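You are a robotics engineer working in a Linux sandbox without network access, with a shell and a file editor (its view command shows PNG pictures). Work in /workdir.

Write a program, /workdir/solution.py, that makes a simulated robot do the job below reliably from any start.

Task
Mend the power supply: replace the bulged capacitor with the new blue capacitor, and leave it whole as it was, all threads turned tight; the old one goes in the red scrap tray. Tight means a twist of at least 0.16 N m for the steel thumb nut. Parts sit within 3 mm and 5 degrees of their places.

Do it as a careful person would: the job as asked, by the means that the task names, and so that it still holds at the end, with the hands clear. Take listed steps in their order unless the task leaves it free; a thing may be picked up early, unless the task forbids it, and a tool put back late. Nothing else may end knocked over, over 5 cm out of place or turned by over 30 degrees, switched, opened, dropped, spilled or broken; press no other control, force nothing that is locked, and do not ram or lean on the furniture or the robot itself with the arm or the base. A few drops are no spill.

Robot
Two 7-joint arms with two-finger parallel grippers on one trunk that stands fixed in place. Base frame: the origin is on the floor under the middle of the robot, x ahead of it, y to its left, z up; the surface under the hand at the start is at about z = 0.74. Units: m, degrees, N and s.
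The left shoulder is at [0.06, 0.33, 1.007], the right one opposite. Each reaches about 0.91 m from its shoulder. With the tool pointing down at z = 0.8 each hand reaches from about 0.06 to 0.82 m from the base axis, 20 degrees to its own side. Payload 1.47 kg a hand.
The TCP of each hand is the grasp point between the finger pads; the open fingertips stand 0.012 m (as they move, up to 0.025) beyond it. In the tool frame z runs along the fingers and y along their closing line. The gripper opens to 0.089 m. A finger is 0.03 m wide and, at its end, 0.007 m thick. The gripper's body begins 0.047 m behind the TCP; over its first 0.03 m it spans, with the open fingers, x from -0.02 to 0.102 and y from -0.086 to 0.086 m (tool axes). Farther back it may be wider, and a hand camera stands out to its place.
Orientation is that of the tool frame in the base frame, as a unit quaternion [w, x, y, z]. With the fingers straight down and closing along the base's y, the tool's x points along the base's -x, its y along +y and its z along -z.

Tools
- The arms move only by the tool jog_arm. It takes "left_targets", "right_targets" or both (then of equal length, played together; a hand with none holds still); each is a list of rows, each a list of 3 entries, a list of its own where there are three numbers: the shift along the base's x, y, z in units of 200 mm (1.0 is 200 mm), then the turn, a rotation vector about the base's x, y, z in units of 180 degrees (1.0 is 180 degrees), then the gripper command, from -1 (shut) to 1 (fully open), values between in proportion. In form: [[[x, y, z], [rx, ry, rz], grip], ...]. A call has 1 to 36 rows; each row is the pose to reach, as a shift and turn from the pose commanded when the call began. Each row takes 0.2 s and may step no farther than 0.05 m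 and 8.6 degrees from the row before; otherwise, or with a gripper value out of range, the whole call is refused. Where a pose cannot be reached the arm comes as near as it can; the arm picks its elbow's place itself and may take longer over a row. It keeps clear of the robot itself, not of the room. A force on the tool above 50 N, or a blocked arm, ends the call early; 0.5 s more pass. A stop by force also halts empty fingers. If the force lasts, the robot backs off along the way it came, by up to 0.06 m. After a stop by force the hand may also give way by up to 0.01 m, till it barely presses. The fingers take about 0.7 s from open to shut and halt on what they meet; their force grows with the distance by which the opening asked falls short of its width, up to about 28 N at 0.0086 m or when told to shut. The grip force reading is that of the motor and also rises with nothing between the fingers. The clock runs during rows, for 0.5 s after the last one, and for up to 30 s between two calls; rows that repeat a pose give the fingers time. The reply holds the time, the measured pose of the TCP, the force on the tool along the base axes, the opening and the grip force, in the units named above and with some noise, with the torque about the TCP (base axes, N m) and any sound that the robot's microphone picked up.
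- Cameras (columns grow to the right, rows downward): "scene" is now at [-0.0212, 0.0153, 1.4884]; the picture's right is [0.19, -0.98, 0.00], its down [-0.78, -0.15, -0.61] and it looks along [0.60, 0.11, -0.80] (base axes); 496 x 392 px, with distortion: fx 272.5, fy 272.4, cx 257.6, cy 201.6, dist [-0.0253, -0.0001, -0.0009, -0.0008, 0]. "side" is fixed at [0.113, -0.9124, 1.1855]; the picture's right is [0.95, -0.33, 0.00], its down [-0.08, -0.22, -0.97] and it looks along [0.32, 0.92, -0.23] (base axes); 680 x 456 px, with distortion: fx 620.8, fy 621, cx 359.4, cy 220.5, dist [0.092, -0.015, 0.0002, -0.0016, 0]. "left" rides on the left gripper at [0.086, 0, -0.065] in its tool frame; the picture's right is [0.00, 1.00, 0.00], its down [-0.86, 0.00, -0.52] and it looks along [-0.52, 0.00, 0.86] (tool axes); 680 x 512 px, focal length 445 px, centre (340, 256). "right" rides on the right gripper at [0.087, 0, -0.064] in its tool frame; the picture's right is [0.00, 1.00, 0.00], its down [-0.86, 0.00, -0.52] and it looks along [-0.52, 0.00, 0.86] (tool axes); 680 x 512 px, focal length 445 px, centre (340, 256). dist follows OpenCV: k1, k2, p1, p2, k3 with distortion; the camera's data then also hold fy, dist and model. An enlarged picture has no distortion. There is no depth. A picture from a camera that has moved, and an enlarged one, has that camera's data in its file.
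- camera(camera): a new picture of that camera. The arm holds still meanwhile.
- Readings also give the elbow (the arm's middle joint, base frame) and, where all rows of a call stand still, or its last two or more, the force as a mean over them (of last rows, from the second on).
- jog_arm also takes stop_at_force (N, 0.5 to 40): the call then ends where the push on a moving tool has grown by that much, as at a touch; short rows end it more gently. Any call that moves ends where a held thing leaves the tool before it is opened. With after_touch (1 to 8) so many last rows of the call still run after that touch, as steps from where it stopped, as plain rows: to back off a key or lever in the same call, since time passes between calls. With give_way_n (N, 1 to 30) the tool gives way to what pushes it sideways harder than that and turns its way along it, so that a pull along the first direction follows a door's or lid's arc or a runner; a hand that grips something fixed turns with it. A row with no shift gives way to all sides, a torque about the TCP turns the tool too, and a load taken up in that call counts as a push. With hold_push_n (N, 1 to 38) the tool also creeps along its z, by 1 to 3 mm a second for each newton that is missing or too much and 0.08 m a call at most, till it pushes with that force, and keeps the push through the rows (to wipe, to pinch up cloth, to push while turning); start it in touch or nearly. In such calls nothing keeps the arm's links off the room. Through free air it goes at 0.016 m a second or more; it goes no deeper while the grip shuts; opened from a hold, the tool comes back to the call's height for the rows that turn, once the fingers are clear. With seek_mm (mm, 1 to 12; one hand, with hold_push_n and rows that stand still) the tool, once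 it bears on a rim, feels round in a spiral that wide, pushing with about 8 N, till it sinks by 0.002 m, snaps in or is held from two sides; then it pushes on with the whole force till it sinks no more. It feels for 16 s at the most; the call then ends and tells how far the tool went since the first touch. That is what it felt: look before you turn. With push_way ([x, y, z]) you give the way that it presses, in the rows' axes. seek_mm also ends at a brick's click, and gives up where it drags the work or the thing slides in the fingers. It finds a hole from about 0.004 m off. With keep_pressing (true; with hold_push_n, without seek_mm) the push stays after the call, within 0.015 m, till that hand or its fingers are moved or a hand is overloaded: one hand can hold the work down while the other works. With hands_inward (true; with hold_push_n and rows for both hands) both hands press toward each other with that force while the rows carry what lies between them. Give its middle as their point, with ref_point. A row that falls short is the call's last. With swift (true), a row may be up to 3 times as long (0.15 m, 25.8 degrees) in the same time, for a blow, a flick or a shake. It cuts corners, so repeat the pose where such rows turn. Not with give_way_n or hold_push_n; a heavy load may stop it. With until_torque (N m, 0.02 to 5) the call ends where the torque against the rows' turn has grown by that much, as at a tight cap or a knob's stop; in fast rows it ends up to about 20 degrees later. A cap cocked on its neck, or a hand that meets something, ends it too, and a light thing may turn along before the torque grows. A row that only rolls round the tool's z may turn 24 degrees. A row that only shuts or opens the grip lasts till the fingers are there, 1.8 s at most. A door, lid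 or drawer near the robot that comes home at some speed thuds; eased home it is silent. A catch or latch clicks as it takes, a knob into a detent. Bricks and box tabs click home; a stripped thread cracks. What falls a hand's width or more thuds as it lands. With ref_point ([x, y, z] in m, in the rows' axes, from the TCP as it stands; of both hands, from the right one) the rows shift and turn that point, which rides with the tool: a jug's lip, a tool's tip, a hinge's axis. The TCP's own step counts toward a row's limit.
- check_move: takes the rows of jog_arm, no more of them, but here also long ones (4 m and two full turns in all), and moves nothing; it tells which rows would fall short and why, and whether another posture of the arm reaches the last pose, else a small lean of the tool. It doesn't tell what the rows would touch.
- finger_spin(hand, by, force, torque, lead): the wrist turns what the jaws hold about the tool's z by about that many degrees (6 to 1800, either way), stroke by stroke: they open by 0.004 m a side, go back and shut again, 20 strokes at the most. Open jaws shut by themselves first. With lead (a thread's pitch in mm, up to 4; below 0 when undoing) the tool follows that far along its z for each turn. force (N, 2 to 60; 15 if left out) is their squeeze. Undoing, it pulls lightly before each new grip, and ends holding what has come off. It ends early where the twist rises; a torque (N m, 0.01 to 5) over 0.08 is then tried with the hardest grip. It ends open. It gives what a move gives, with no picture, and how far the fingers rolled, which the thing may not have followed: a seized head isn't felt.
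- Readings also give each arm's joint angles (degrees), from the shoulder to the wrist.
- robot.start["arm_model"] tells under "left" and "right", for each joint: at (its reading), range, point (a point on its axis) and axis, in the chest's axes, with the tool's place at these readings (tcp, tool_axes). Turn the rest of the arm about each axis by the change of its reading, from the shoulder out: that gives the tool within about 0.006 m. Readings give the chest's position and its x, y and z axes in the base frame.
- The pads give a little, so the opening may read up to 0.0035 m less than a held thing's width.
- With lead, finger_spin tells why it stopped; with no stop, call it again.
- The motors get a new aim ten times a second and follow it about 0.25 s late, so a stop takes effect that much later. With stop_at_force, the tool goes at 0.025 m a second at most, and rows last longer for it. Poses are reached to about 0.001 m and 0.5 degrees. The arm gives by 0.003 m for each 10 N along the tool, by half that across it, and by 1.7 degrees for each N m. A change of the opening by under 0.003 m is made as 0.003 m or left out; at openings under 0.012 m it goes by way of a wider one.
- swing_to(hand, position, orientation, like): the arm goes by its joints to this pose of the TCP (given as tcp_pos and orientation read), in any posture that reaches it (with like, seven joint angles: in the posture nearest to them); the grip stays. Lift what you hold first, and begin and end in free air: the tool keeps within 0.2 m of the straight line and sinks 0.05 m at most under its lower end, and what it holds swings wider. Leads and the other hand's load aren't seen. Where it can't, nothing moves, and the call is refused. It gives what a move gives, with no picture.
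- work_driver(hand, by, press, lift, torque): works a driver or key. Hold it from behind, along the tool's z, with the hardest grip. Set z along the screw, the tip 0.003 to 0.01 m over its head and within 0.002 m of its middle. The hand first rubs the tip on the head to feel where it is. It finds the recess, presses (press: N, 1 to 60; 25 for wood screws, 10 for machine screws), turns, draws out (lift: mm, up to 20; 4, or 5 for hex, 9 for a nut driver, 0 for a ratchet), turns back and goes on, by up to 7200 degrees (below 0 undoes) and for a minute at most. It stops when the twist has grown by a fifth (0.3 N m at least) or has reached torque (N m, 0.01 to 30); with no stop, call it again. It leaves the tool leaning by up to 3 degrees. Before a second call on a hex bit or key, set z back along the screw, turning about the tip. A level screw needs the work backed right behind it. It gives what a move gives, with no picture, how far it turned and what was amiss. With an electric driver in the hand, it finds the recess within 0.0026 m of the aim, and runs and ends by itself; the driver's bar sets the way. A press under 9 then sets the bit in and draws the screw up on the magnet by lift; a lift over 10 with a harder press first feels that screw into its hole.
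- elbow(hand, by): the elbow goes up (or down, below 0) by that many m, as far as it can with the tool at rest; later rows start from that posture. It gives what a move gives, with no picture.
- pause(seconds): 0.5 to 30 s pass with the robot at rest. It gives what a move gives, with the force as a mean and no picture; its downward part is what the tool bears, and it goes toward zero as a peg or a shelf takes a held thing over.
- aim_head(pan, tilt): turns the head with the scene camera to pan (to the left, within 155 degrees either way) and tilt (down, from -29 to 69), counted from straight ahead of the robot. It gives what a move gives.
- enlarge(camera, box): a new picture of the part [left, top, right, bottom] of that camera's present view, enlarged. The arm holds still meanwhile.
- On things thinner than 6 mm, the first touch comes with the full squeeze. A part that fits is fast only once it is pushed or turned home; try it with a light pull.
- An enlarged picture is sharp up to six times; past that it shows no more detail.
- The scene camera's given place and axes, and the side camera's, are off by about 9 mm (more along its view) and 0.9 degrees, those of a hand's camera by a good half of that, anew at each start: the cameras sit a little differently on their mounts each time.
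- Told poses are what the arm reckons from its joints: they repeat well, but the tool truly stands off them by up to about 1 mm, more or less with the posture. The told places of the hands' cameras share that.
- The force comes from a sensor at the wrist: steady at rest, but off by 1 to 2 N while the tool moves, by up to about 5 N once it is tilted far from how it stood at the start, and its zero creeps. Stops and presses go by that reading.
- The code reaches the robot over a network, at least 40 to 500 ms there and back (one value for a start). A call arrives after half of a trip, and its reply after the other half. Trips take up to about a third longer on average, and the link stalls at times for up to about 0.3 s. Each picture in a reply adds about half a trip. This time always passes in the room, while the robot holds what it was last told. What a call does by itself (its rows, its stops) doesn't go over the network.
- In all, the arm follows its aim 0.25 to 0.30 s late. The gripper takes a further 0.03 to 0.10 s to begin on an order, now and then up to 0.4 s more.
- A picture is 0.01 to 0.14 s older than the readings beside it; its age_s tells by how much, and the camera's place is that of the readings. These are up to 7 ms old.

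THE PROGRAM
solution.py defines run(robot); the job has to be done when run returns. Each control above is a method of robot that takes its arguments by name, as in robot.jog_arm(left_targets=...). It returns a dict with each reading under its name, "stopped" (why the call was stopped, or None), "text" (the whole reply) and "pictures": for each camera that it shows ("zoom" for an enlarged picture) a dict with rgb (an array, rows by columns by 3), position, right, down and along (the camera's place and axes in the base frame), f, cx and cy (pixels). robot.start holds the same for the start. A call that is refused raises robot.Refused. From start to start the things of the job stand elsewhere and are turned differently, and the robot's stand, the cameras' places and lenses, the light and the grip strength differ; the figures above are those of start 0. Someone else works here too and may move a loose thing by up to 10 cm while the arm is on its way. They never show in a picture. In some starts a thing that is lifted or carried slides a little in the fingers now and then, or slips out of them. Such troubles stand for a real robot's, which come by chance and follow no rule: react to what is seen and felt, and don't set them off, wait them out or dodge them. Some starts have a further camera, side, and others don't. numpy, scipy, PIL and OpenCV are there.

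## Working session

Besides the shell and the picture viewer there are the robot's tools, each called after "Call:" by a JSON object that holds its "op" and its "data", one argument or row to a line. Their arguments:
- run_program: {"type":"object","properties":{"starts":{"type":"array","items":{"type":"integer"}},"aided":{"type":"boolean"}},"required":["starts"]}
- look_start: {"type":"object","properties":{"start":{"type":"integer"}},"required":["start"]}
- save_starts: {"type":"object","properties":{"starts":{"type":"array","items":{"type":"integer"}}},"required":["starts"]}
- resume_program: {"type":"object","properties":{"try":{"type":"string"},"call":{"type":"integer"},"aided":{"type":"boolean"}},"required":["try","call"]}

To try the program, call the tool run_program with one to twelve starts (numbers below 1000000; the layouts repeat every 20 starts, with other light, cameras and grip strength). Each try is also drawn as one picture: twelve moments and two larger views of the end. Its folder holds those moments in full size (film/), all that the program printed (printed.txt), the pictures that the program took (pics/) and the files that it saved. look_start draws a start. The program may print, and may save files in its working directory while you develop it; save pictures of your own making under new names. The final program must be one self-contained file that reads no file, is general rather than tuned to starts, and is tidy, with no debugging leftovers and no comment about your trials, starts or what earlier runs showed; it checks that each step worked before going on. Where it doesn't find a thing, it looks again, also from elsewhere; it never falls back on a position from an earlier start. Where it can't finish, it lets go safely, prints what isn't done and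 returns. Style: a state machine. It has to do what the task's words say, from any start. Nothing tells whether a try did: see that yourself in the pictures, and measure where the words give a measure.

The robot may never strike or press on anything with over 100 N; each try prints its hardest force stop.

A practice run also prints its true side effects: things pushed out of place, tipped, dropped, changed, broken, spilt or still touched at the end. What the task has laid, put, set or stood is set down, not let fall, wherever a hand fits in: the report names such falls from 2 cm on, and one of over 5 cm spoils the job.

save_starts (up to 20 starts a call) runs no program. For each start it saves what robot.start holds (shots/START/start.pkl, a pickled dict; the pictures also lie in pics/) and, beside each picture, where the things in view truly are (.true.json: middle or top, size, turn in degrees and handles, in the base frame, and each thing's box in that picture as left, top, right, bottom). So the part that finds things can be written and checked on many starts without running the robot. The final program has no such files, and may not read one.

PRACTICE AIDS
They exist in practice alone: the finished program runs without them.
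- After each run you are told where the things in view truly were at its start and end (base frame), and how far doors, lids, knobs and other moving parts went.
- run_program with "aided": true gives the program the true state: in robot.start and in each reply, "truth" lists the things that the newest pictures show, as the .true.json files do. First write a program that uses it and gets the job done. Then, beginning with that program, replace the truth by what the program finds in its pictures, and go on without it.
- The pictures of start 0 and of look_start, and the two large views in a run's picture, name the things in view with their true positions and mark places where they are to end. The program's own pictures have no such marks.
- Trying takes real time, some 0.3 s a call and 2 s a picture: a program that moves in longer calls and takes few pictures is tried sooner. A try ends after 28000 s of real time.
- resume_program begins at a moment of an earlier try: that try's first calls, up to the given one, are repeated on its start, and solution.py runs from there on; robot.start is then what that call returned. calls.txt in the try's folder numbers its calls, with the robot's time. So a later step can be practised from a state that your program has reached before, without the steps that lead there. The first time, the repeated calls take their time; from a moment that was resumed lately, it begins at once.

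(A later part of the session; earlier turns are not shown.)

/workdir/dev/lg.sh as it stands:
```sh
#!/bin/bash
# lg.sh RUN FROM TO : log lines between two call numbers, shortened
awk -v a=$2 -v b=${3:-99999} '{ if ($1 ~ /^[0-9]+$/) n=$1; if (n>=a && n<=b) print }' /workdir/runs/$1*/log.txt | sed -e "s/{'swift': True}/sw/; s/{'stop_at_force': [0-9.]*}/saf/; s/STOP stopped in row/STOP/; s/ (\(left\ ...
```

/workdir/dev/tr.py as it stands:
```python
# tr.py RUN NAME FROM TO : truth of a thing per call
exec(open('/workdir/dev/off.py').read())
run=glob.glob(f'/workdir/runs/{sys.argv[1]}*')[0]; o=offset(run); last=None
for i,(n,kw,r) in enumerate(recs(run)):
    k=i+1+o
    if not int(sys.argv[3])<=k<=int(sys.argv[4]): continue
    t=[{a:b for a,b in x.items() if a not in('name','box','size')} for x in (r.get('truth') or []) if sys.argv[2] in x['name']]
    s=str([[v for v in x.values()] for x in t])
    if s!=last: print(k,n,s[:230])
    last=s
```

```bash
cd /workdir; grep "^==\|PRINT" runs/042_start15/log.txt | cut -c1-100 | head -70; python3 dev/tr.py 042_start15 blue 218 262 | cut -c1-170
```

```text
== find_old bulged capacitor (call 136, t=401)
== unplug bulged capacitor (call 138, t=403)
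== scrap_old bulged capacitor (call 142, t=414)
PRINT scrap_old: 
== recover bulged capacitor (call 144, t=416)
== search bulged capacitor (call 147, t=420)
== review  (call 158, t=453)
== fetch bulged capacitor (call 163, t=476)
== scrap_old bulged capacitor (call 171, t=494)
== check_tray bulged capacitor (call 179, t=510)
== review  (call 181, t=511)
== fetch new capacitor (call 186, t=521)
== plug_in new capacitor (call 191, t=537)
PRINT plug_in: 
== recover new capacitor (call 193, t=541)
== search new capacitor (call 196, t=546)
== review  (call 200, t=551)
== fetch new capacitor (call 204, t=564)
== park new capacitor (call 209, t=579)
== fetch new capacitor (call 214, t=591)
== plug_in new capacitor (call 219, t=603)
PRINT plug_in: 
== recover new capacitor (call 221, t=609)
== search new capacitor (call 224, t=614)
== review  (call 228, t=618)
== fetch new capacitor (call 232, t=630)
== make_room new capacitor (call 232, t=630)
== drag_out new capacitor (call 232, t=630)
PRINT drag_out: no hand can get at the new capacitor
== recover new capacitor (call 235, t=641)
== fetch new capacitor (call 236, t=644)
== make_room new capacitor (call 236, t=644)
== drag_out new capacitor (call 236, t=644)
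== search new capacitor (call 244, t=668)
== fetch new capacitor (call 249, t=676)
== park new capacitor (call 256, t=703)
PRINT park: 
== recover new capacitor (call 258, t=710)
== search new capacitor (call 261, t=715)
== review  (call 265, t=719)
== fetch new capacitor (call 269, t=736)
== park new capacitor (call 276, t=757)
== fetch new capacitor (call 281, t=770)
== park new capacitor (call 287, t=782)
== fetch new capacitor (call 294, t=804)
== plug_in new capacitor (call 301, t=819)
== fetch clamp bar (call 321, t=850)
== put_on clamp bar (call 327, t=864)
== fetch insulating strip (call 345, t=898)
== put_on insulating strip (call 351, t=911)
== fetch cover (call 361, t=930)
== put_on cover (call 366, t=942)
218 jog_arm [[[0.595, 0.061, 0.811], -90.0, 0, [0.784, 0.838]], [[0.521, 0.029, 0.767], 161.0, 0, [0.74, 0.794]], [[0.595, -0.031, 0.811], -90.0, 0, [0.784, 0.838]]]
219 jog_arm [[[0.595, 0.061, 0.811], -90.0, 0, [0.784, 0.838]], [[0.521, 0.029, 0.788], 161.0, 0, [0.761, 0.815]], [[0.595, -0.031, 0.811], -90.0, 0, [0.784, 0.838]]]
220 jog_arm [[[0.595, 0.061, 0.811], -90.0, 0, [0.784, 0.838]], [[0.584, 0.016, 0.817], -90.0, 24, [0.786, 0.847]], [[0.595, -0.031, 0.811], -90.0, 0, [0.784, 0.838]]]
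222 jog_arm [[[0.595, 0.061, 0.811], -90.0, 0, [0.784, 0.838]], [[0.583, 0.016, 0.817], -90.0, 27, [0.786, 0.847]], [[0.595, -0.031, 0.811], -90.0, 0, [0.784, 0.838]]]
223 jog_arm [[[0.595, 0.061, 0.811], -90.0, 0, [0.784, 0.838]], [[0.492, -0.015, 0.756], -55.0, 93, [0.738, 0.774]], [[0.595, -0.031, 0.811], -90.0, 0, [0.784, 0.838]]]
224 jog_arm [[[0.595, 0.061, 0.811], -90.0, 0, [0.784, 0.838]], [[0.527, -0.054, 0.753], -39.0, 90, [0.736, 0.771]], [[0.595, -0.031, 0.811], -90.0, 0, [0.784, 0.838]]]
242 jog_arm [[[0.595, 0.061, 0.811], -90.0, 0, [0.784, 0.838]], [[0.527, -0.054, 0.753], -39.0, 90, [0.735, 0.771]], [[0.595, -0.031, 0.811], -90.0, 0, [0.784, 0.838]]]
243 jog_arm [[[0.595, 0.061, 0.811], -90.0, 0, [0.784, 0.838]], [[0.517, -0.046, 0.753], 142.0, 90, [0.735, 0.772]], [[0.595, -0.031, 0.811], -90.0, 0, [0.784, 0.838]]]
255 jog_arm [[[0.595, 0.061, 0.811], -90.0, 0, [0.784, 0.838]], [[0.517, -0.046, 0.753], 141.0, 90, [0.735, 0.772]], [[0.595, -0.031, 0.811], -90.0, 0, [0.784, 0.838]]]
256 jog_arm [[[0.595, 0.061, 0.811], -90.0, 0, [0.784, 0.838]], [[0.517, -0.046, 0.773], 141.0, 90, [0.755, 0.792]], [[0.595, -0.031, 0.811], -90.0, 0, [0.784, 0.838]]]
257 jog_arm [[[0.595, 0.061, 0.811], -90.0, 0, [0.784, 0.838]], [[0.473, -0.088, 0.753], 32.0, 90, [0.738, 0.769]], [[0.595, -0.031, 0.811], -90.0, 0, [0.784, 0.838]]]
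258 camera [[[0.595, 0.061, 0.811], -90.0, 0, [0.784, 0.838]], [[0.48, -0.083, 0.754], 32.0, 90, [0.734, 0.773]], [[0.595, -0.031, 0.811], -90.0, 0, [0.784, 0.838]]]
259 jog_arm [[[0.595, 0.061, 0.811], -90.0, 0, [0.784, 0.838]], [[0.485, -0.081, 0.754], 32.0, 90, [0.736, 0.771]], [[0.595, -0.031, 0.811], -90.0, 0, [0.784, 0.838]]]
```

View /workdir/runs/042_start15/film.png

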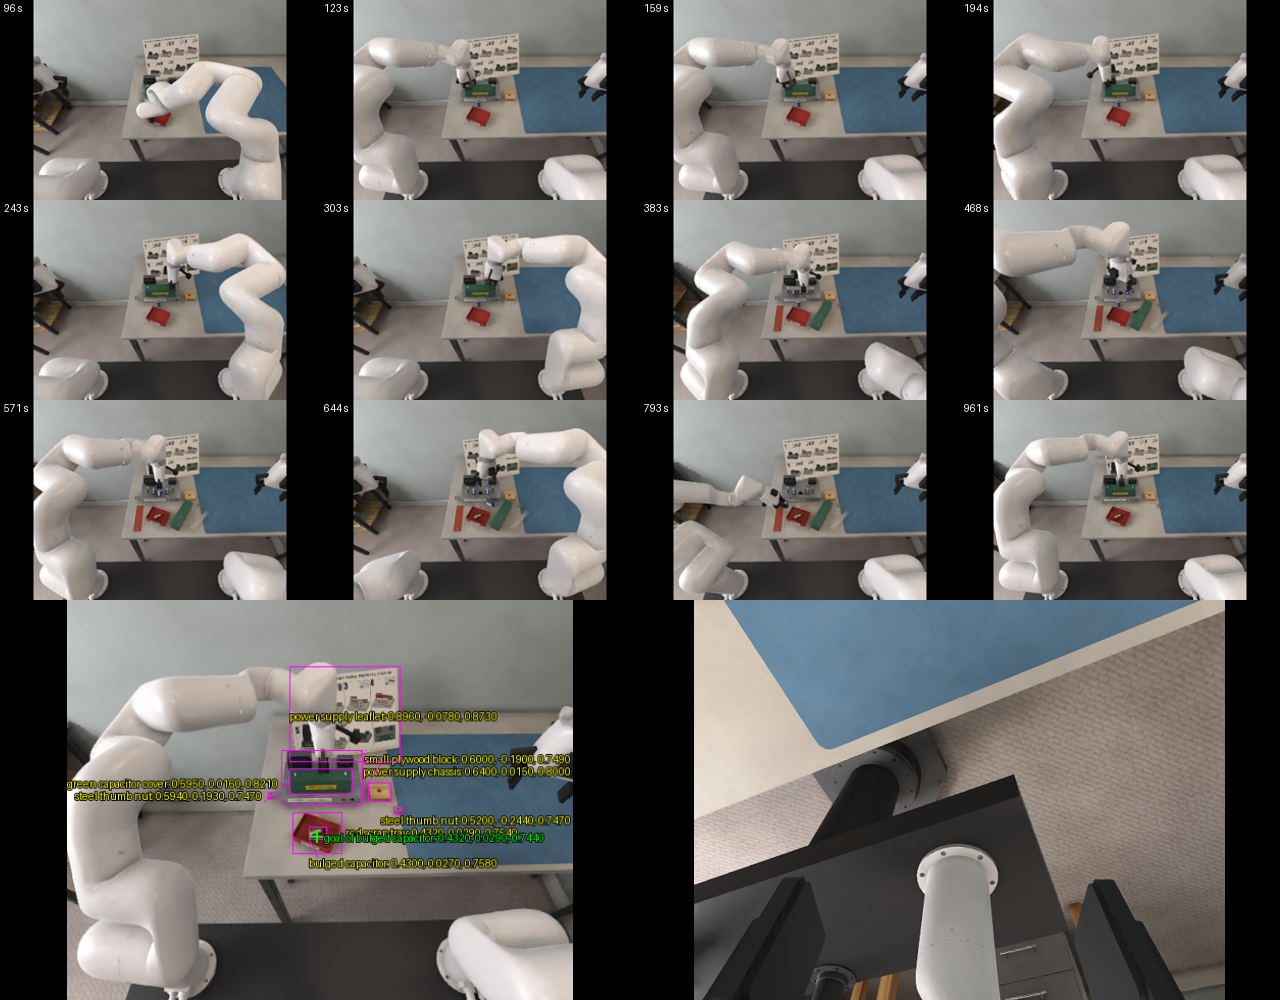

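```bash
cd /workdir && W=200 dev/lg.sh 042_start15 232 256 | grep -v "no [0-9.]*s$" | grep -v "fit \(BLOCK\|TRAY\|COVER\|STRIP\|BAR\|NUT\)" | cut -c1-190 | head -50; grep -o "[0-9.]*s$" runs/042_start15/log.txt | tr -d s | awk '{s+=$1} END{print "cpu in find",s}'
```

```text
 232 camera 'left'
 fit LYING_OLD_CAP pic230 r=0.01 [0.4218 0.0521 0.7575] d=[ 0.3 -0.2 0. ] yaw=-160.62 sup=0.72 seen=1.00 tint=0.97 OK 0.1s
 fit LYING_NEW_CAP pic230 r=0.01 [ 0.5469 -0.0349 0.7535] d=[ 1.8 -1. 0. ] yaw=138.49 sup=0.70 seen=0.56 tint=0.20 OK 0.1s
 fit LYING_OLD_CAP pic232 r=0.01 [0.4208 0.0523 0.7575] d=[-1. 0.2 0. ] yaw=-159.97 sup=0.85 seen=0.44 tint=0.98 OK 0.1s
 fit LYING_NEW_CAP pic232 r=0.01 [ 0.5443 -0.0333 0.7535] d=[-0.9 0.6 0. ] yaw=140.84 sup=0.98 seen=0.31 tint=0.91 OK 0.1s
== fetch new capacitor (call 232, t=630)
== make_room new capacitor (call 232, t=630)
== drag_out new capacitor (call 232, t=630)
 233 t=637.2 l n=13 d=[-239.6 450.3 67.4] r=157.6 sw p=[0.3302 0.4389 1.0781] y=-157.7 l=[-0.4 0. ] F=[-0.1, 0.1, -0.1] Tz=0.0 w=0.0888 g=0.1 J7=2 
 234 t=640.8 r n=13 d=[ 227.7 413.9 -137.3] r=53.7 sw p=[ 0.5576 -0.0258 0.9396] y=-148.7 l=[0.1 0. ] F=[-0.6, -0.3, 0.2] Tz=0.01 w=0.0884 g=0.1 J7=5 
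 235 camera 'right'
 fit LYING_NEW_CAP pic235 r=0.02 [ 0.5442 -0.0318 0.7535] d=[-0.9 2.1 0. ] yaw=141.75 sup=0.75 seen=0.77 tint=0.35 OK 0.1s
PRINT drag_out: no hand can get at the new capacitor
== recover new capacitor (call 235, t=641)
 236 t=643.7 r n=1 d=[0. 0. 0.] r=0.0 p=[ 0.5576 -0.0262 0.9398] y=-148.8 l=[0.1 0. ] F=[-0.2, -0.6, 0.1] Tz=0.0 w=0.0884 g=0.1 J7=5 
== fetch new capacitor (call 236, t=644)
== make_room new capacitor (call 236, t=644)
== drag_out new capacitor (call 236, t=644)
 237 t=646.2 r n=6 d=[ -5.7 -18. 0.1] r=89.8 sw p=[ 0.5522 -0.0447 0.9401] y=121.1 l=[ 0.3 -0.2] F=[-0.3, -0.4, 0.1] Tz=0.01 w=0.0884 g=0.0 J7=90 
 238 camera 'right'
 fit LYING_NEW_CAP pic238 r=0.02 [ 0.5446 -0.0335 0.7535] d=[ 0.4 -1.8 0. ] yaw=140.28 sup=0.67 seen=1.00 tint=0.77 OK 0.1s
 239 t=650.2 r n=12 d=[-221.9 -395.8 137.3] r=36.3 sw p=[ 0.3292 -0.44 1.0767] y=157.9 l=[ 0.4 -0.4] F=[-0.3, -0.4, 0.0] Tz=0.0 w=0.0884 g=0.1 J7=15 
 240 elbow {'hand': 'right', 'by': 0.2}
 241 t=656.4 l n=17 d=[ 197.4 -494. -221.1] r=28.1 sw p=[ 0.5273 -0.0545 0.8561] y=-129.6 l=[0.1 0. ] F=[-0.1, 0.0, -0.1] Tz=0.0 w=0.0 g=22.5 J7=103 
 242 t=662.6 l n=25 d=[ 0. 0. -74.9] r=0.0 saf p=[ 0.5279 -0.0545 0.791 ] y=-129.6 l=[0.1 0. ] F=[-0.1, 0.0, 0.3] Tz=0.01 w=0.0 g=22.1 J7=106 STOP 20
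 243 t=666.4 l n=15 d=[-30.8 25.6 0. ] r=0.0 {'hold_push_n': 4} p=[ 0.4966 -0.0288 0.7837] y=-129.6 l=[0.1 0. ] F=[-0.1, 0.3, 0.1] Tz=0.0 w=0.0 g=22.6 J7=106 
 244 t=668.0 l n=4 d=[ 0. 0. 30.] r=0.0 p=[ 0.4961 -0.0285 0.8143] y=-129.6 l=[0.1 0. ] F=[-0.1, 0.1, 0.0] Tz=0.01 w=0.0 g=22.6 J7=105 
== search new capacitor (call 244, t=668)
 245 t=670.2 l n=6 d=[ 54.5 36.7 195.9] r=2.8 sw p=[0.5507 0.0086 1.0095] y=-127.0 l=[-0.1 -0.1] F=[-0.1, 0.2, -0.1] Tz=0.0 w=0.0888 g=0.1 J7=96 
 246 camera 'left'
 247 t=673.9 l n=12 d=[-43.1 -57.9 0.2] r=179.9 sw p=[ 0.5076 -0.0494 1.0098] y=52.9 l=[ 0.1 -0.2] F=[0.0, -0.1, -0.2] Tz=0.0 w=0.0888 g=0.0 J7=-66 
 248 elbow {'hand': 'left', 'by': 0.2}
 249 camera 'left'
 fit LYING_OLD_CAP pic246 r=0.01 [0.4236 0.0516 0.7575] d=[ 1.7 -0.5 0. ] yaw=-162.09 sup=0.77 seen=1.00 tint=0.91 OK 0.1s
 fit LYING_OLD_CAP pic249 r=0.01 [0.421 0.0525 0.7575] d=[-2.6 0.9 0. ] yaw=-160.03 sup=0.95 seen=1.00 tint=0.96 OK 0.1s
 fit LYING_NEW_CAP pic246 r=0.22 [ 0.534 -0.0256 0.7535] d=[ 4.8 -4.8 0. ] yaw=141.36 sup=0.93 seen=1.00 tint=0.64 OK 0.9s
 fit LYING_NEW_CAP pic249 r=0.01 [ 0.5334 -0.0248 0.7535] d=[-0.6 0.8 0. ] yaw=141.92 sup=0.94 seen=1.00 tint=0.86 OK 0.1s
 fit LYING_NEW_CAP pic249 r=0.22 [ 0.5334 -0.0248 0.7535] d=[ 4.2 -4.1 0. ] yaw=141.92 sup=0.93 seen=1.00 tint=0.86 OK 0.9s
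 fit LYING_NEW_CAP pic246 r=0.01 [ 0.534 -0.0256 0.7535] d=[ 0.6 -0.7 0. ] yaw=141.40 sup=0.94 seen=1.00 tint=0.64 OK 0.1s
== fetch new capacitor (call 249, t=676)
 250 t=689.9 l n=14 d=[-177.7 489.4 67.4] r=149.0 sw p=[0.3294 0.4408 1.0771] y=-157.7 l=[-0.2 0.3] F=[-0.2, 0.5, 0.2] Tz=0.01 w=0.0888 g=0.0 J7=8 
 251 t=693.7 r n=14 d=[ 182.9 387.8 -243. ] r=75.8 sw p=[ 0.5123 -0.0518 0.8335] y=-128.6 l=[ 15.6 -12.3] F=[-0.2, -0.7, 0.1] Tz=0.0 w=0.0412 g=0.0 J7=-42 
 252 camera 'right'
 fit LYING_NEW_CAP pic252 r=0.02 [ 0.5339 -0.0235 0.7535] d=[-0.1 2.1 0. ] yaw=141.31 sup=0.87 seen=1.00 tint=0.97 OK 0.1s
 253 t=699.0 r n=12 d=[ -0. 2. -70.3] r=0.1 saf p=[ 0.5128 -0.0503 0.7675] y=-128.6 l=[ 15.6 -12.3] F=[-0.1, -0.7, 0.1] Tz=0.0 w=0.0412 g=0.1 J7=-50 STOP 10
 254 t=700.0 r n=1 d=[0. 0. 1.5] r=0.0 p=[ 0.513 -0.0502 0.7685] y=-128.6 l=[ 15.7 -12.4] F=[-0.2, -0.7, 0.3] Tz=0.0 w=0.0412 g=0.2 J7=-50 
 255 t=701.2 r n=1 d=[0. 0. 0.] r=0.0 p=[ 0.5131 -0.0503 0.7686] y=-128.6 l=[ 15.6 -12.3] F=[-0.1, -0.9, 0.5] Tz=-0.01 w=0.0264 g=27.7 J7=-50 
 256 t=702.6 r n=3 d=[ 0. 0. 20.] r=0.0 p=[ 0.5129 -0.0504 0.7886] y=-128.6 l=[ 15.7 -12.4] F=[-0.6, -0.6, -0.3] Tz=-0.02 w=0.0264 g=27.8 J7=-47 
== park new capacitor (call 256, t=703)
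cpu in find 89.7
```

```bash
cd /workdir && ls && wc -l src/* && cat dev/build.sh
```

```text
__pycache__
dev
pics
runs
shots
solution.py
src
start0
   193 src/10_head.py
   196 src/20_arm.py
   262 src/30_picture.py
    31 src/35_shapes.py
    41 src/40_calib.py
    38 src/45_find.py
   426 src/50_parts.py
   811 src/60_job.py
   124 src/old_arm.txt
  2122 total
#!/bin/bash
# build.sh [final | dev | resume RUN CALL]
cd /workdir
cat src/[0-9]*.py > solution.py
[ "$1" = final ] && exit 0
cat dev/debug.py >> solution.py
[ -n "$EXTRA" ] && cat $EXTRA >> solution.py
if [ "$1" = resume ]; then python3 - "$2" "$3" >> solution.py <<'PY'
import sys,pickle,base64
d=pickle.load(open(f'/workdir/runs/{sys.argv[1]}/snap/{sys.argv[2]}.pkl','rb')); m=pickle.load(open('/workdir/shots/0/start.pkl','rb'))['arm_model']
print('_RESUME=%r'%base64.b64encode(pickle.dumps((d,m,int(sys.argv[2])))))
PY
fi
python3 -m py_compile solution.py
```

```bash
cd /workdir && cat src/10_head.py src/20_arm.py
```

```text
"""Replace the bulged capacitor of the power supply and close the supply up again.

Lengths are in m, angles in degrees, places in the robot's base frame. The sizes below describe the parts
and the gripper; where things stand is always taken from the cameras.
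"""
import itertools
import math
from collections import Counter
from contextlib import suppress
from dataclasses import dataclass, replace
from enum import Enum, auto

import cv2
import numpy as np
from scipy import ndimage
from scipy.optimize import least_squares
from scipy.spatial.transform import Rotation

BENCH_Z = 0.74
TRAY_FLOOR_Z = BENCH_Z + 0.004
DECK_Z = BENCH_Z + 0.051
CAP_TOP_Z = BENCH_Z + 0.098
COVER_TOP_Z = BENCH_Z + 0.111
STUD_TIP_Z = BENCH_Z + 0.120
NUT_TOP_Z = BENCH_Z + 0.125
STUD_SPAN, SOCKET_PITCH, HOLE_RADIUS = 0.164, 0.046, 0.004
CAP_RADIUS, CAP_LENGTH, CAP_DISC_RADIUS = 0.0135, 0.054, 0.0104
PLUG_RADIUS, PLUG_LENGTH = 0.0065, 0.010
NUT_RADIUS, NUT_HEIGHT, NUT_BORE_RADIUS, THREAD_PITCH = 0.01176, 0.014, 0.003, 0.001
NUT_HEAD_HEIGHT, NUT_COLLAR_RADIUS = 0.01, 0.007
TIGHT, SURELY_TIGHT, WELL_TIGHT = 0.16, 0.18, 0.23

JAW_OPEN = 0.0888
HOVER = 0.065
HAND_CAMERA = np.array([0.086, 0.0, -0.065])
UP = np.array([0.0, 0.0, 1.0])
UPRIGHT, LYING, UPTURNED = 0, 90, 180
LEANING = 45, 135


class Trouble(Exception):
    """A step did not work; the state machine decides what follows."""


# ---------------------------------------------------------------- geometry

def heading(angle):
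    return np.array([math.cos(math.radians(angle)), math.sin(math.radians(angle)), 0.0])


def bearing(vector):
    return math.degrees(math.atan2(vector[1], vector[0]))


def wrap(angle, period=360.0):
    return (angle + period / 2) % period - period / 2


def turn(vector):
    """Rotation matrix of a rotation vector given in degrees."""
    return Rotation.from_rotvec(np.asarray(vector, float), degrees=True).as_matrix()


def turn_between(start, end):
    """Rotation vector in degrees that takes one set of axes to another."""
    return Rotation.from_matrix(end @ start.T).as_rotvec(degrees=True)


def at_height(point, z):
    return np.array([point[0], point[1], z])


def flat_distance(a, b):
    return math.hypot(a[0] - b[0], a[1] - b[1])


@dataclass(frozen=True, eq=False)
class Pose:
    """A frame: its origin and its axes as columns."""
    pos: np.ndarray
    axes: np.ndarray

    @staticmethod
    def level(pos, yaw=0.0):
        return Pose(np.asarray(pos, float), turn(UP * yaw))

    @property
    def yaw(self):
        return bearing(self.axes[:, 0])

    def outer(self, points):
        """Points given in this frame, in the base frame."""
        return np.asarray(points, float) @ self.axes.T + self.pos

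    def inner(self, points):
        """Points given in the base frame, in this frame."""
        return (np.asarray(points, float) - self.pos) @ self.axes

    def __matmul__(self, other):
        return Pose(self.outer(other.pos), self.axes @ other.axes)

    def inverse(self):
        return Pose(self.inner(np.zeros(3)), self.axes.T)

    def moved(self, shift=(0, 0, 0), rotation=(0, 0, 0)):
        return Pose(self.pos + shift, turn(rotation) @ self.axes)

    def at(self, z):
        return Pose(at_height(self.pos, z), self.axes)

    def near(self, other, distance, angle):
        return np.linalg.norm(self.pos - other.pos) < distance and np.linalg.norm(turn_between(self.axes, other.axes)) < angle


def line(start, end, step):
    """Poses after start, straight to a point."""
    count = math.ceil(np.linalg.norm(end - start.pos) / step)
    return [start.moved((end - start.pos) * t) for t in np.linspace(0, 1, count + 1)[1:]]


def pace(chain, step, swing):
    """Rows along a dense chain of poses after its first: the level stretches thinned out, the climbs split up."""
    rows = chain[:1]
    for pose, after in zip(chain[1:], chain[2:] + [None]):
        if not (after and rows[-1].pos[2] == pose.pos[2] == after.pos[2] and after.near(rows[-1], step, swing)):
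            rows += line(Pose(rows[-1].pos, pose.axes), pose.pos, step)[:-1] + [pose]
    return rows[1:]


def screw(start, centre, angle, swing, lead=THREAD_PITCH):
    """Poses from start round the vertical through centre, rising as on a right-hand thread."""
    angles = np.linspace(0, angle, math.ceil(abs(angle) / swing) + 1)
    return [Pose(centre + turn(UP * a) @ (start.pos - centre) + UP * lead * a / 360, turn(UP * a) @ start.axes) for a in angles]


def tool_axes(yaw, pitch=0.0):
    """Fingers down with the camera behind them as seen along yaw; pitch lifts the camera."""
    return turn(UP * yaw) @ turn([0, pitch, 0]) @ np.diag([-1.0, 1.0, -1.0])


def split_axes(axes):
    """Split a tool orientation into a yaw and the lean (a level rotation vector) that follows it."""
    normal = np.cross(-UP, axes[:, 2])
    lean = normal / max(np.linalg.norm(normal), 1e-9) * math.degrees(math.acos(np.clip(-axes[2, 2], -1, 1)))
    return bearing(-(turn(-lean) @ axes)[:, 0]), lean


def circle(radius, z=0.0, x=0.0, count=32):
    angles = np.linspace(0, 2 * math.pi, count, endpoint=False)
    return np.stack([x + radius * np.cos(angles), radius * np.sin(angles), np.full(count, z)], axis=1)


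def oblong(length, width, z=0.0, corner=0.0):
    """The outline of a level rectangle, with its corners cut back by corner."""
    points = [[x * (length / 2 - corner * cut), y * (width / 2 - corner * (1 - cut)), z]
              for x, y in ((1, 1), (-1, 1), (-1, -1), (1, -1)) for cut in ((0, 1)[::x * y] if corner else (0,))]
    return np.array(points)


def lattice(xs, ys, zs):
    return np.array(list(itertools.product(xs, ys, zs)), float)


def tip_length(width):
    """How far the fingertips stand beyond the TCP at this opening."""
    return math.sqrt(0.055 ** 2 - (width / 2 - 0.009) ** 2) - 0.0299


def finger_points(width, side):
    """Outline of one finger and its links in the tool frame, from the tip back."""
    gap, tip = width / 2, tip_length(width)
    finger = [(0.015, gap + depth, tip - back) for back, thick in ((0, 0.007), (0.01, 0.013), (0.026, 0.013), (0.042, 0.015))
              for depth in (0, thick)]
    links = [(0.011, gap + 0.015 + t * (min(0.036, 0.071 - gap)), (tip - 0.040) * (1 - t) - 0.048 * t) for t in (0.3, 0.65, 1)]
    return np.array([(x * across, side * y, z) for x, y, z in finger + links for across in (-1, 0, 1)])


HAND_BODY = np.vstack([lattice((-0.026, 0, 0.026), np.linspace(-0.052, 0.052, 5), (-0.047,)),
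                       lattice((-0.038, 0.038), np.linspace(-0.052, 0.052, 5), (-0.08, -0.115, -0.15)),
                       lattice((-0.057,), (-0.017, 0.017), (-0.084, -0.12)),
                       lattice((0.05, 0.08, 0.109), (-0.022, 0, 0.022), (-0.064, -0.10)),
                       lattice((-0.05, 0.05), (-0.05, 0.05), (-0.19, -0.24, -0.29))])


def pinch_points(width, opening):
    """Points in the room that the fingertips sweep as they shut from an opening to a width."""
    across = np.linspace(width / 2 + 0.001, opening / 2, 4)
    return lattice((-0.013, 0, 0.013), (*across, *-across), tip_length(width) - np.array([0.002, 0.012]))


def hand_points(width):
    """Points on the surface of the whole hand in the tool frame: fingers, body, camera and wrist."""
    return np.vstack([finger_points(width, 1), finger_points(width, -1), HAND_BODY])


# ---------------------------------------------------------------- the robot

class Link:
    """Passes calls to the robot and keeps its latest readings."""

    def __init__(self, robot):
        self.robot = robot
        self.readings = robot.start

    def call(self, name, **arguments):
        try:
            reply = getattr(self.robot, name)(**arguments)
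        except self.robot.Refused as refusal:
            raise Trouble(f"{name} was refused: {refusal}") from refusal
        if "left_tcp_pos" in reply:
            self.readings = reply
        return reply


class Arm:
    STRETCH, WRIST_OFFSET, WRIST_TO_TCP = 0.649, 0.076, 0.247

    def __init__(self, link, side):
        self.link, self.side = link, side
        self.sign = 1 if side == "left" else -1
        start = link.robot.start
        self.shoulder = np.array(start["chest position"]) + start["arm_model"][side]["point"][0]
        self.opening = JAW_OPEN
        self.load_width = None
        self.mount = np.zeros(6)
        self.supply = None
        self.aim, self.samples = self.pose, 1.0

    def reading(self, name):
        return np.array(self.link.readings[f"{self.side}_{name}"], float)

    @property
    def pose(self):
        return Pose(self.reading("tcp_pos"), Rotation.from_quat(np.roll(self.reading("orientation"), -1)).as_matrix())

    @property
    def width(self):
        return float(self.reading("gripper_width"))

    @property
    def support(self):
        """The upward force on the tool."""
        return float(self.reading("force")[2])

    @property
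    def loaded(self):
        return self.load_width is not None and self.width > max(self.load_width - 0.007, 0.002)

    @property
    def rest_pose(self):
        place = self.shoulder + [0.27, 0.11 * self.sign, 0.07]
        return Pose(place, tool_axes(self.easy_yaw(place)))

    def easy_yaw(self, point):
        """The yaw that leaves the last joint in the middle of its range over this point."""
        return bearing(point - self.shoulder) + 180

    def wrist_angle(self, pose):
        """About how far the last joint stands from its middle in this pose (counter-clockwise from above)."""
        return wrap(split_axes(pose.axes)[0] - self.easy_yaw(pose.outer([0, 0, -self.WRIST_TO_TCP])))

    def spare_reach(self, pose):
        """How much farther the arm could stretch in this pose."""
        inward, along = self.shoulder - pose.outer([0, 0, -self.WRIST_TO_TCP]), pose.axes[:, 2]
        across = at_height(inward, 0.0) - along * (at_height(inward, 0.0) @ along)
        return self.STRETCH - np.linalg.norm(inward - self.WRIST_OFFSET * across / np.linalg.norm(across))

    def strain(self, pose, lift=0.0):
        """How awkward a pose is, also when raised by lift; infinite where the arm should not go."""
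        spare = min(self.spare_reach(pose), self.spare_reach(pose.moved(UP * lift)))
        wrist, middle = abs(self.wrist_angle(pose)), pose.outer([0, 0, -self.WRIST_TO_TCP])
        if (spare < 0.01 or wrist > 150 or flat_distance(middle, self.shoulder) < 0.24 or middle[0] < 0.22
                or middle[1] * self.sign < -0.25):
            return math.inf
        return max(0.0, 0.08 - spare) * 15 + max(0.0, wrist - 100) / 60

    def way_to(self, pose):
        """A small cost for the way from the present pose."""
        now = self.pose
        swing = abs(self.wrist_angle(pose) - self.wrist_angle(now))
        return 0.5 * flat_distance(now.pos, pose.pos) + min(swing, 40) / 150 + swing / 1000

    def drawn_in(self, pose):
        """The pose, moved toward the shoulder as far as it takes to reach it."""
        for _ in range(3):
            pose = pose.moved(heading(self.easy_yaw(pose.pos)) * max(0.0, 0.015 - self.spare_reach(pose)))
        return pose

    def route(self, start, end, step=0.04, swing=8.0):
        """Poses after start up to end, turning the way that keeps the last joint in its range."""
        (yaw0, lean0), (yaw1, lean1) = split_axes(start.axes), split_axes(end.axes)
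        joint = self.sign * self.reading("joint angles")[6]
        wanted = self.wrist_angle(end) - joint + wrap(self.easy_yaw(end.pos) - self.easy_yaw(start.pos))
        spin = wanted + wrap(yaw1 - yaw0 - wanted)
        count = math.ceil(max(np.linalg.norm(end.pos - start.pos) / step, 1e-6,
                              math.hypot(spin, 1.3 * np.linalg.norm(lean1 - lean0)) / swing))
        return [Pose(start.pos + (end.pos - start.pos) * t, turn(lean0 + (lean1 - lean0) * t) @ tool_axes(yaw0 + spin * t))
                for t in np.linspace(0, 1, count + 1)[1:]]

    def follow(self, path, **options):
        """Go from the present aim through poses. Tells whether a stop that was asked for ended the way."""
        grip = float(np.clip(2 * self.opening / JAW_OPEN - 1, -1, 1))
        for first in range(0, len(path), 36):
            origin, rows, last = self.aim, [], np.zeros(3)
            for pose in path[first:first + 36]:
                rotation = turn_between(origin.axes, pose.axes)
                if np.linalg.norm(rotation - last) > 180:
                    rotation *= 1 - 360 / np.linalg.norm(rotation)
                rows.append([((pose.pos - origin.pos) / 0.2).tolist(), (rotation / 180).tolist(), grip])
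                last = rotation
            stopped = self.link.call("jog_arm", **{f"{self.side}_targets": rows}, **options)["stopped"]
            self.reckon(pose, bool(stopped) or "hold_push_n" in options)
            if self.load_width is not None and not self.loaded:
                raise Trouble(f"the load left the {self.side} hand")
            if stopped and not {"stop_at_force", "until_torque", "seek_mm"} & set(options):
                raise Trouble(f"the {self.side} arm was stopped: {stopped}")
            if stopped or not self.aim.near(pose, 0.008, 3):
                return bool(stopped)
        return False

    def reckon(self, aim, cut_short):
        """Keep track of the pose that the arm aims at. Every move ends a little off it, so readings are averaged."""
        pose = self.pose
        if cut_short or not pose.near(aim, 0.0035, 1.5):
            aim, self.samples = pose, 0.5
        elif aim is not self.aim and np.linalg.norm(self.reading("force")) < 2.5:
            self.samples = min(self.samples + 1, 5)
            aim = aim.moved((pose.pos - aim.pos) / self.samples, turn_between(aim.axes, pose.axes) / self.samples)
        self.aim = aim

    def rise(self, height, step=0.02):
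        self.follow(line(self.aim, self.aim.pos + UP * height, step))

    def feel(self, goal, gentle=0.008, force=3.0):
        """Line up with a pose and go straight down or up to it, the last stretch slowly. Tells whether it met something."""
        for _ in range(2):
            start = goal.at(self.aim.pos[2])
            way = goal.pos - start.pos
            turning_point = start.moved(way * max(0.0, 1 - gentle / max(np.linalg.norm(way), 1e-6)))
            path = self.route(self.aim, start, step=0.02) + line(start, turning_point.pos, 0.02) + line(turning_point, goal.pos, 0.0012)
            if not self.follow(path, stop_at_force=force):
                return False
            if abs(goal.pos[2] - self.pose.pos[2]) < gentle + 0.001:
                break
        return True

    def press(self, force, rows=4, **options):
        """Push straight down with a force."""
        self.follow([self.aim] * rows, hold_push_n=force, push_way=(-UP).tolist(), **options)

    def raise_elbow(self):
        """Bring the elbow back over the line from shoulder to wrist, where the joints have most room."""
        across = np.cross(UP, heading(self.easy_yaw(self.pose.outer([0, 0, -self.WRIST_TO_TCP]))))
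        if abs((self.reading("elbow") - self.shoulder) @ across) > 0.085:
            self.link.call("elbow", hand=self.side, by=0.2)
            self.reckon(self.aim, False)

    @property
    def twisted(self):
        """Whether the first joint has wound itself round toward its end."""
        return abs(self.reading("joint angles")[0]) > 115

    def untwist(self):
        """Go up and swing into the plain posture there, if the robot finds a way."""
        pose = self.drawn_in(self.aim.at(max(self.aim.pos[2], BENCH_Z + 0.29)))
        self.follow(line(self.aim, pose.pos, 0.03))
        plain = [-self.sign * bearing(pose.pos - self.shoulder), 0, 0, 110, 0, 70, self.sign * self.wrist_angle(pose)]
        with suppress(Trouble):
            self.link.call("swing_to", hand=self.side, position=pose.pos.tolist(), like=plain,
                           orientation=np.roll(Rotation.from_matrix(pose.axes).as_quat(), 1).tolist())
        self.reckon(self.pose, True)

    def jaws(self, opening):
        self.opening, self.load_width = opening, None
        self.follow([self.aim])

    def squeeze(self, least, most):
        """Shut the jaws on a thing whose width lies in this range."""
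        self.jaws(0.0)
        if not max(least - 0.005, 0.002) < self.width < most + 0.002:
            raise Trouble(f"the {self.side} jaws stand at {self.width * 1000:.0f} mm, not at {most * 1000:.0f}")

    def look(self, at_load=False, load=()):
        """Take a picture. For one of the load the arm first comes to rest; otherwise fingers and load are masked out."""
        if at_load:
            self.link.call("pause", seconds=0.5)
        data = self.link.call("camera", camera=self.side)["pictures"][self.side]
        blinds = [] if at_load else [finger_points(self.width, 1), finger_points(self.width, -1), *load]
        return Picture(data, self.mount, [self.pose.outer(blind) for blind in blinds])
```

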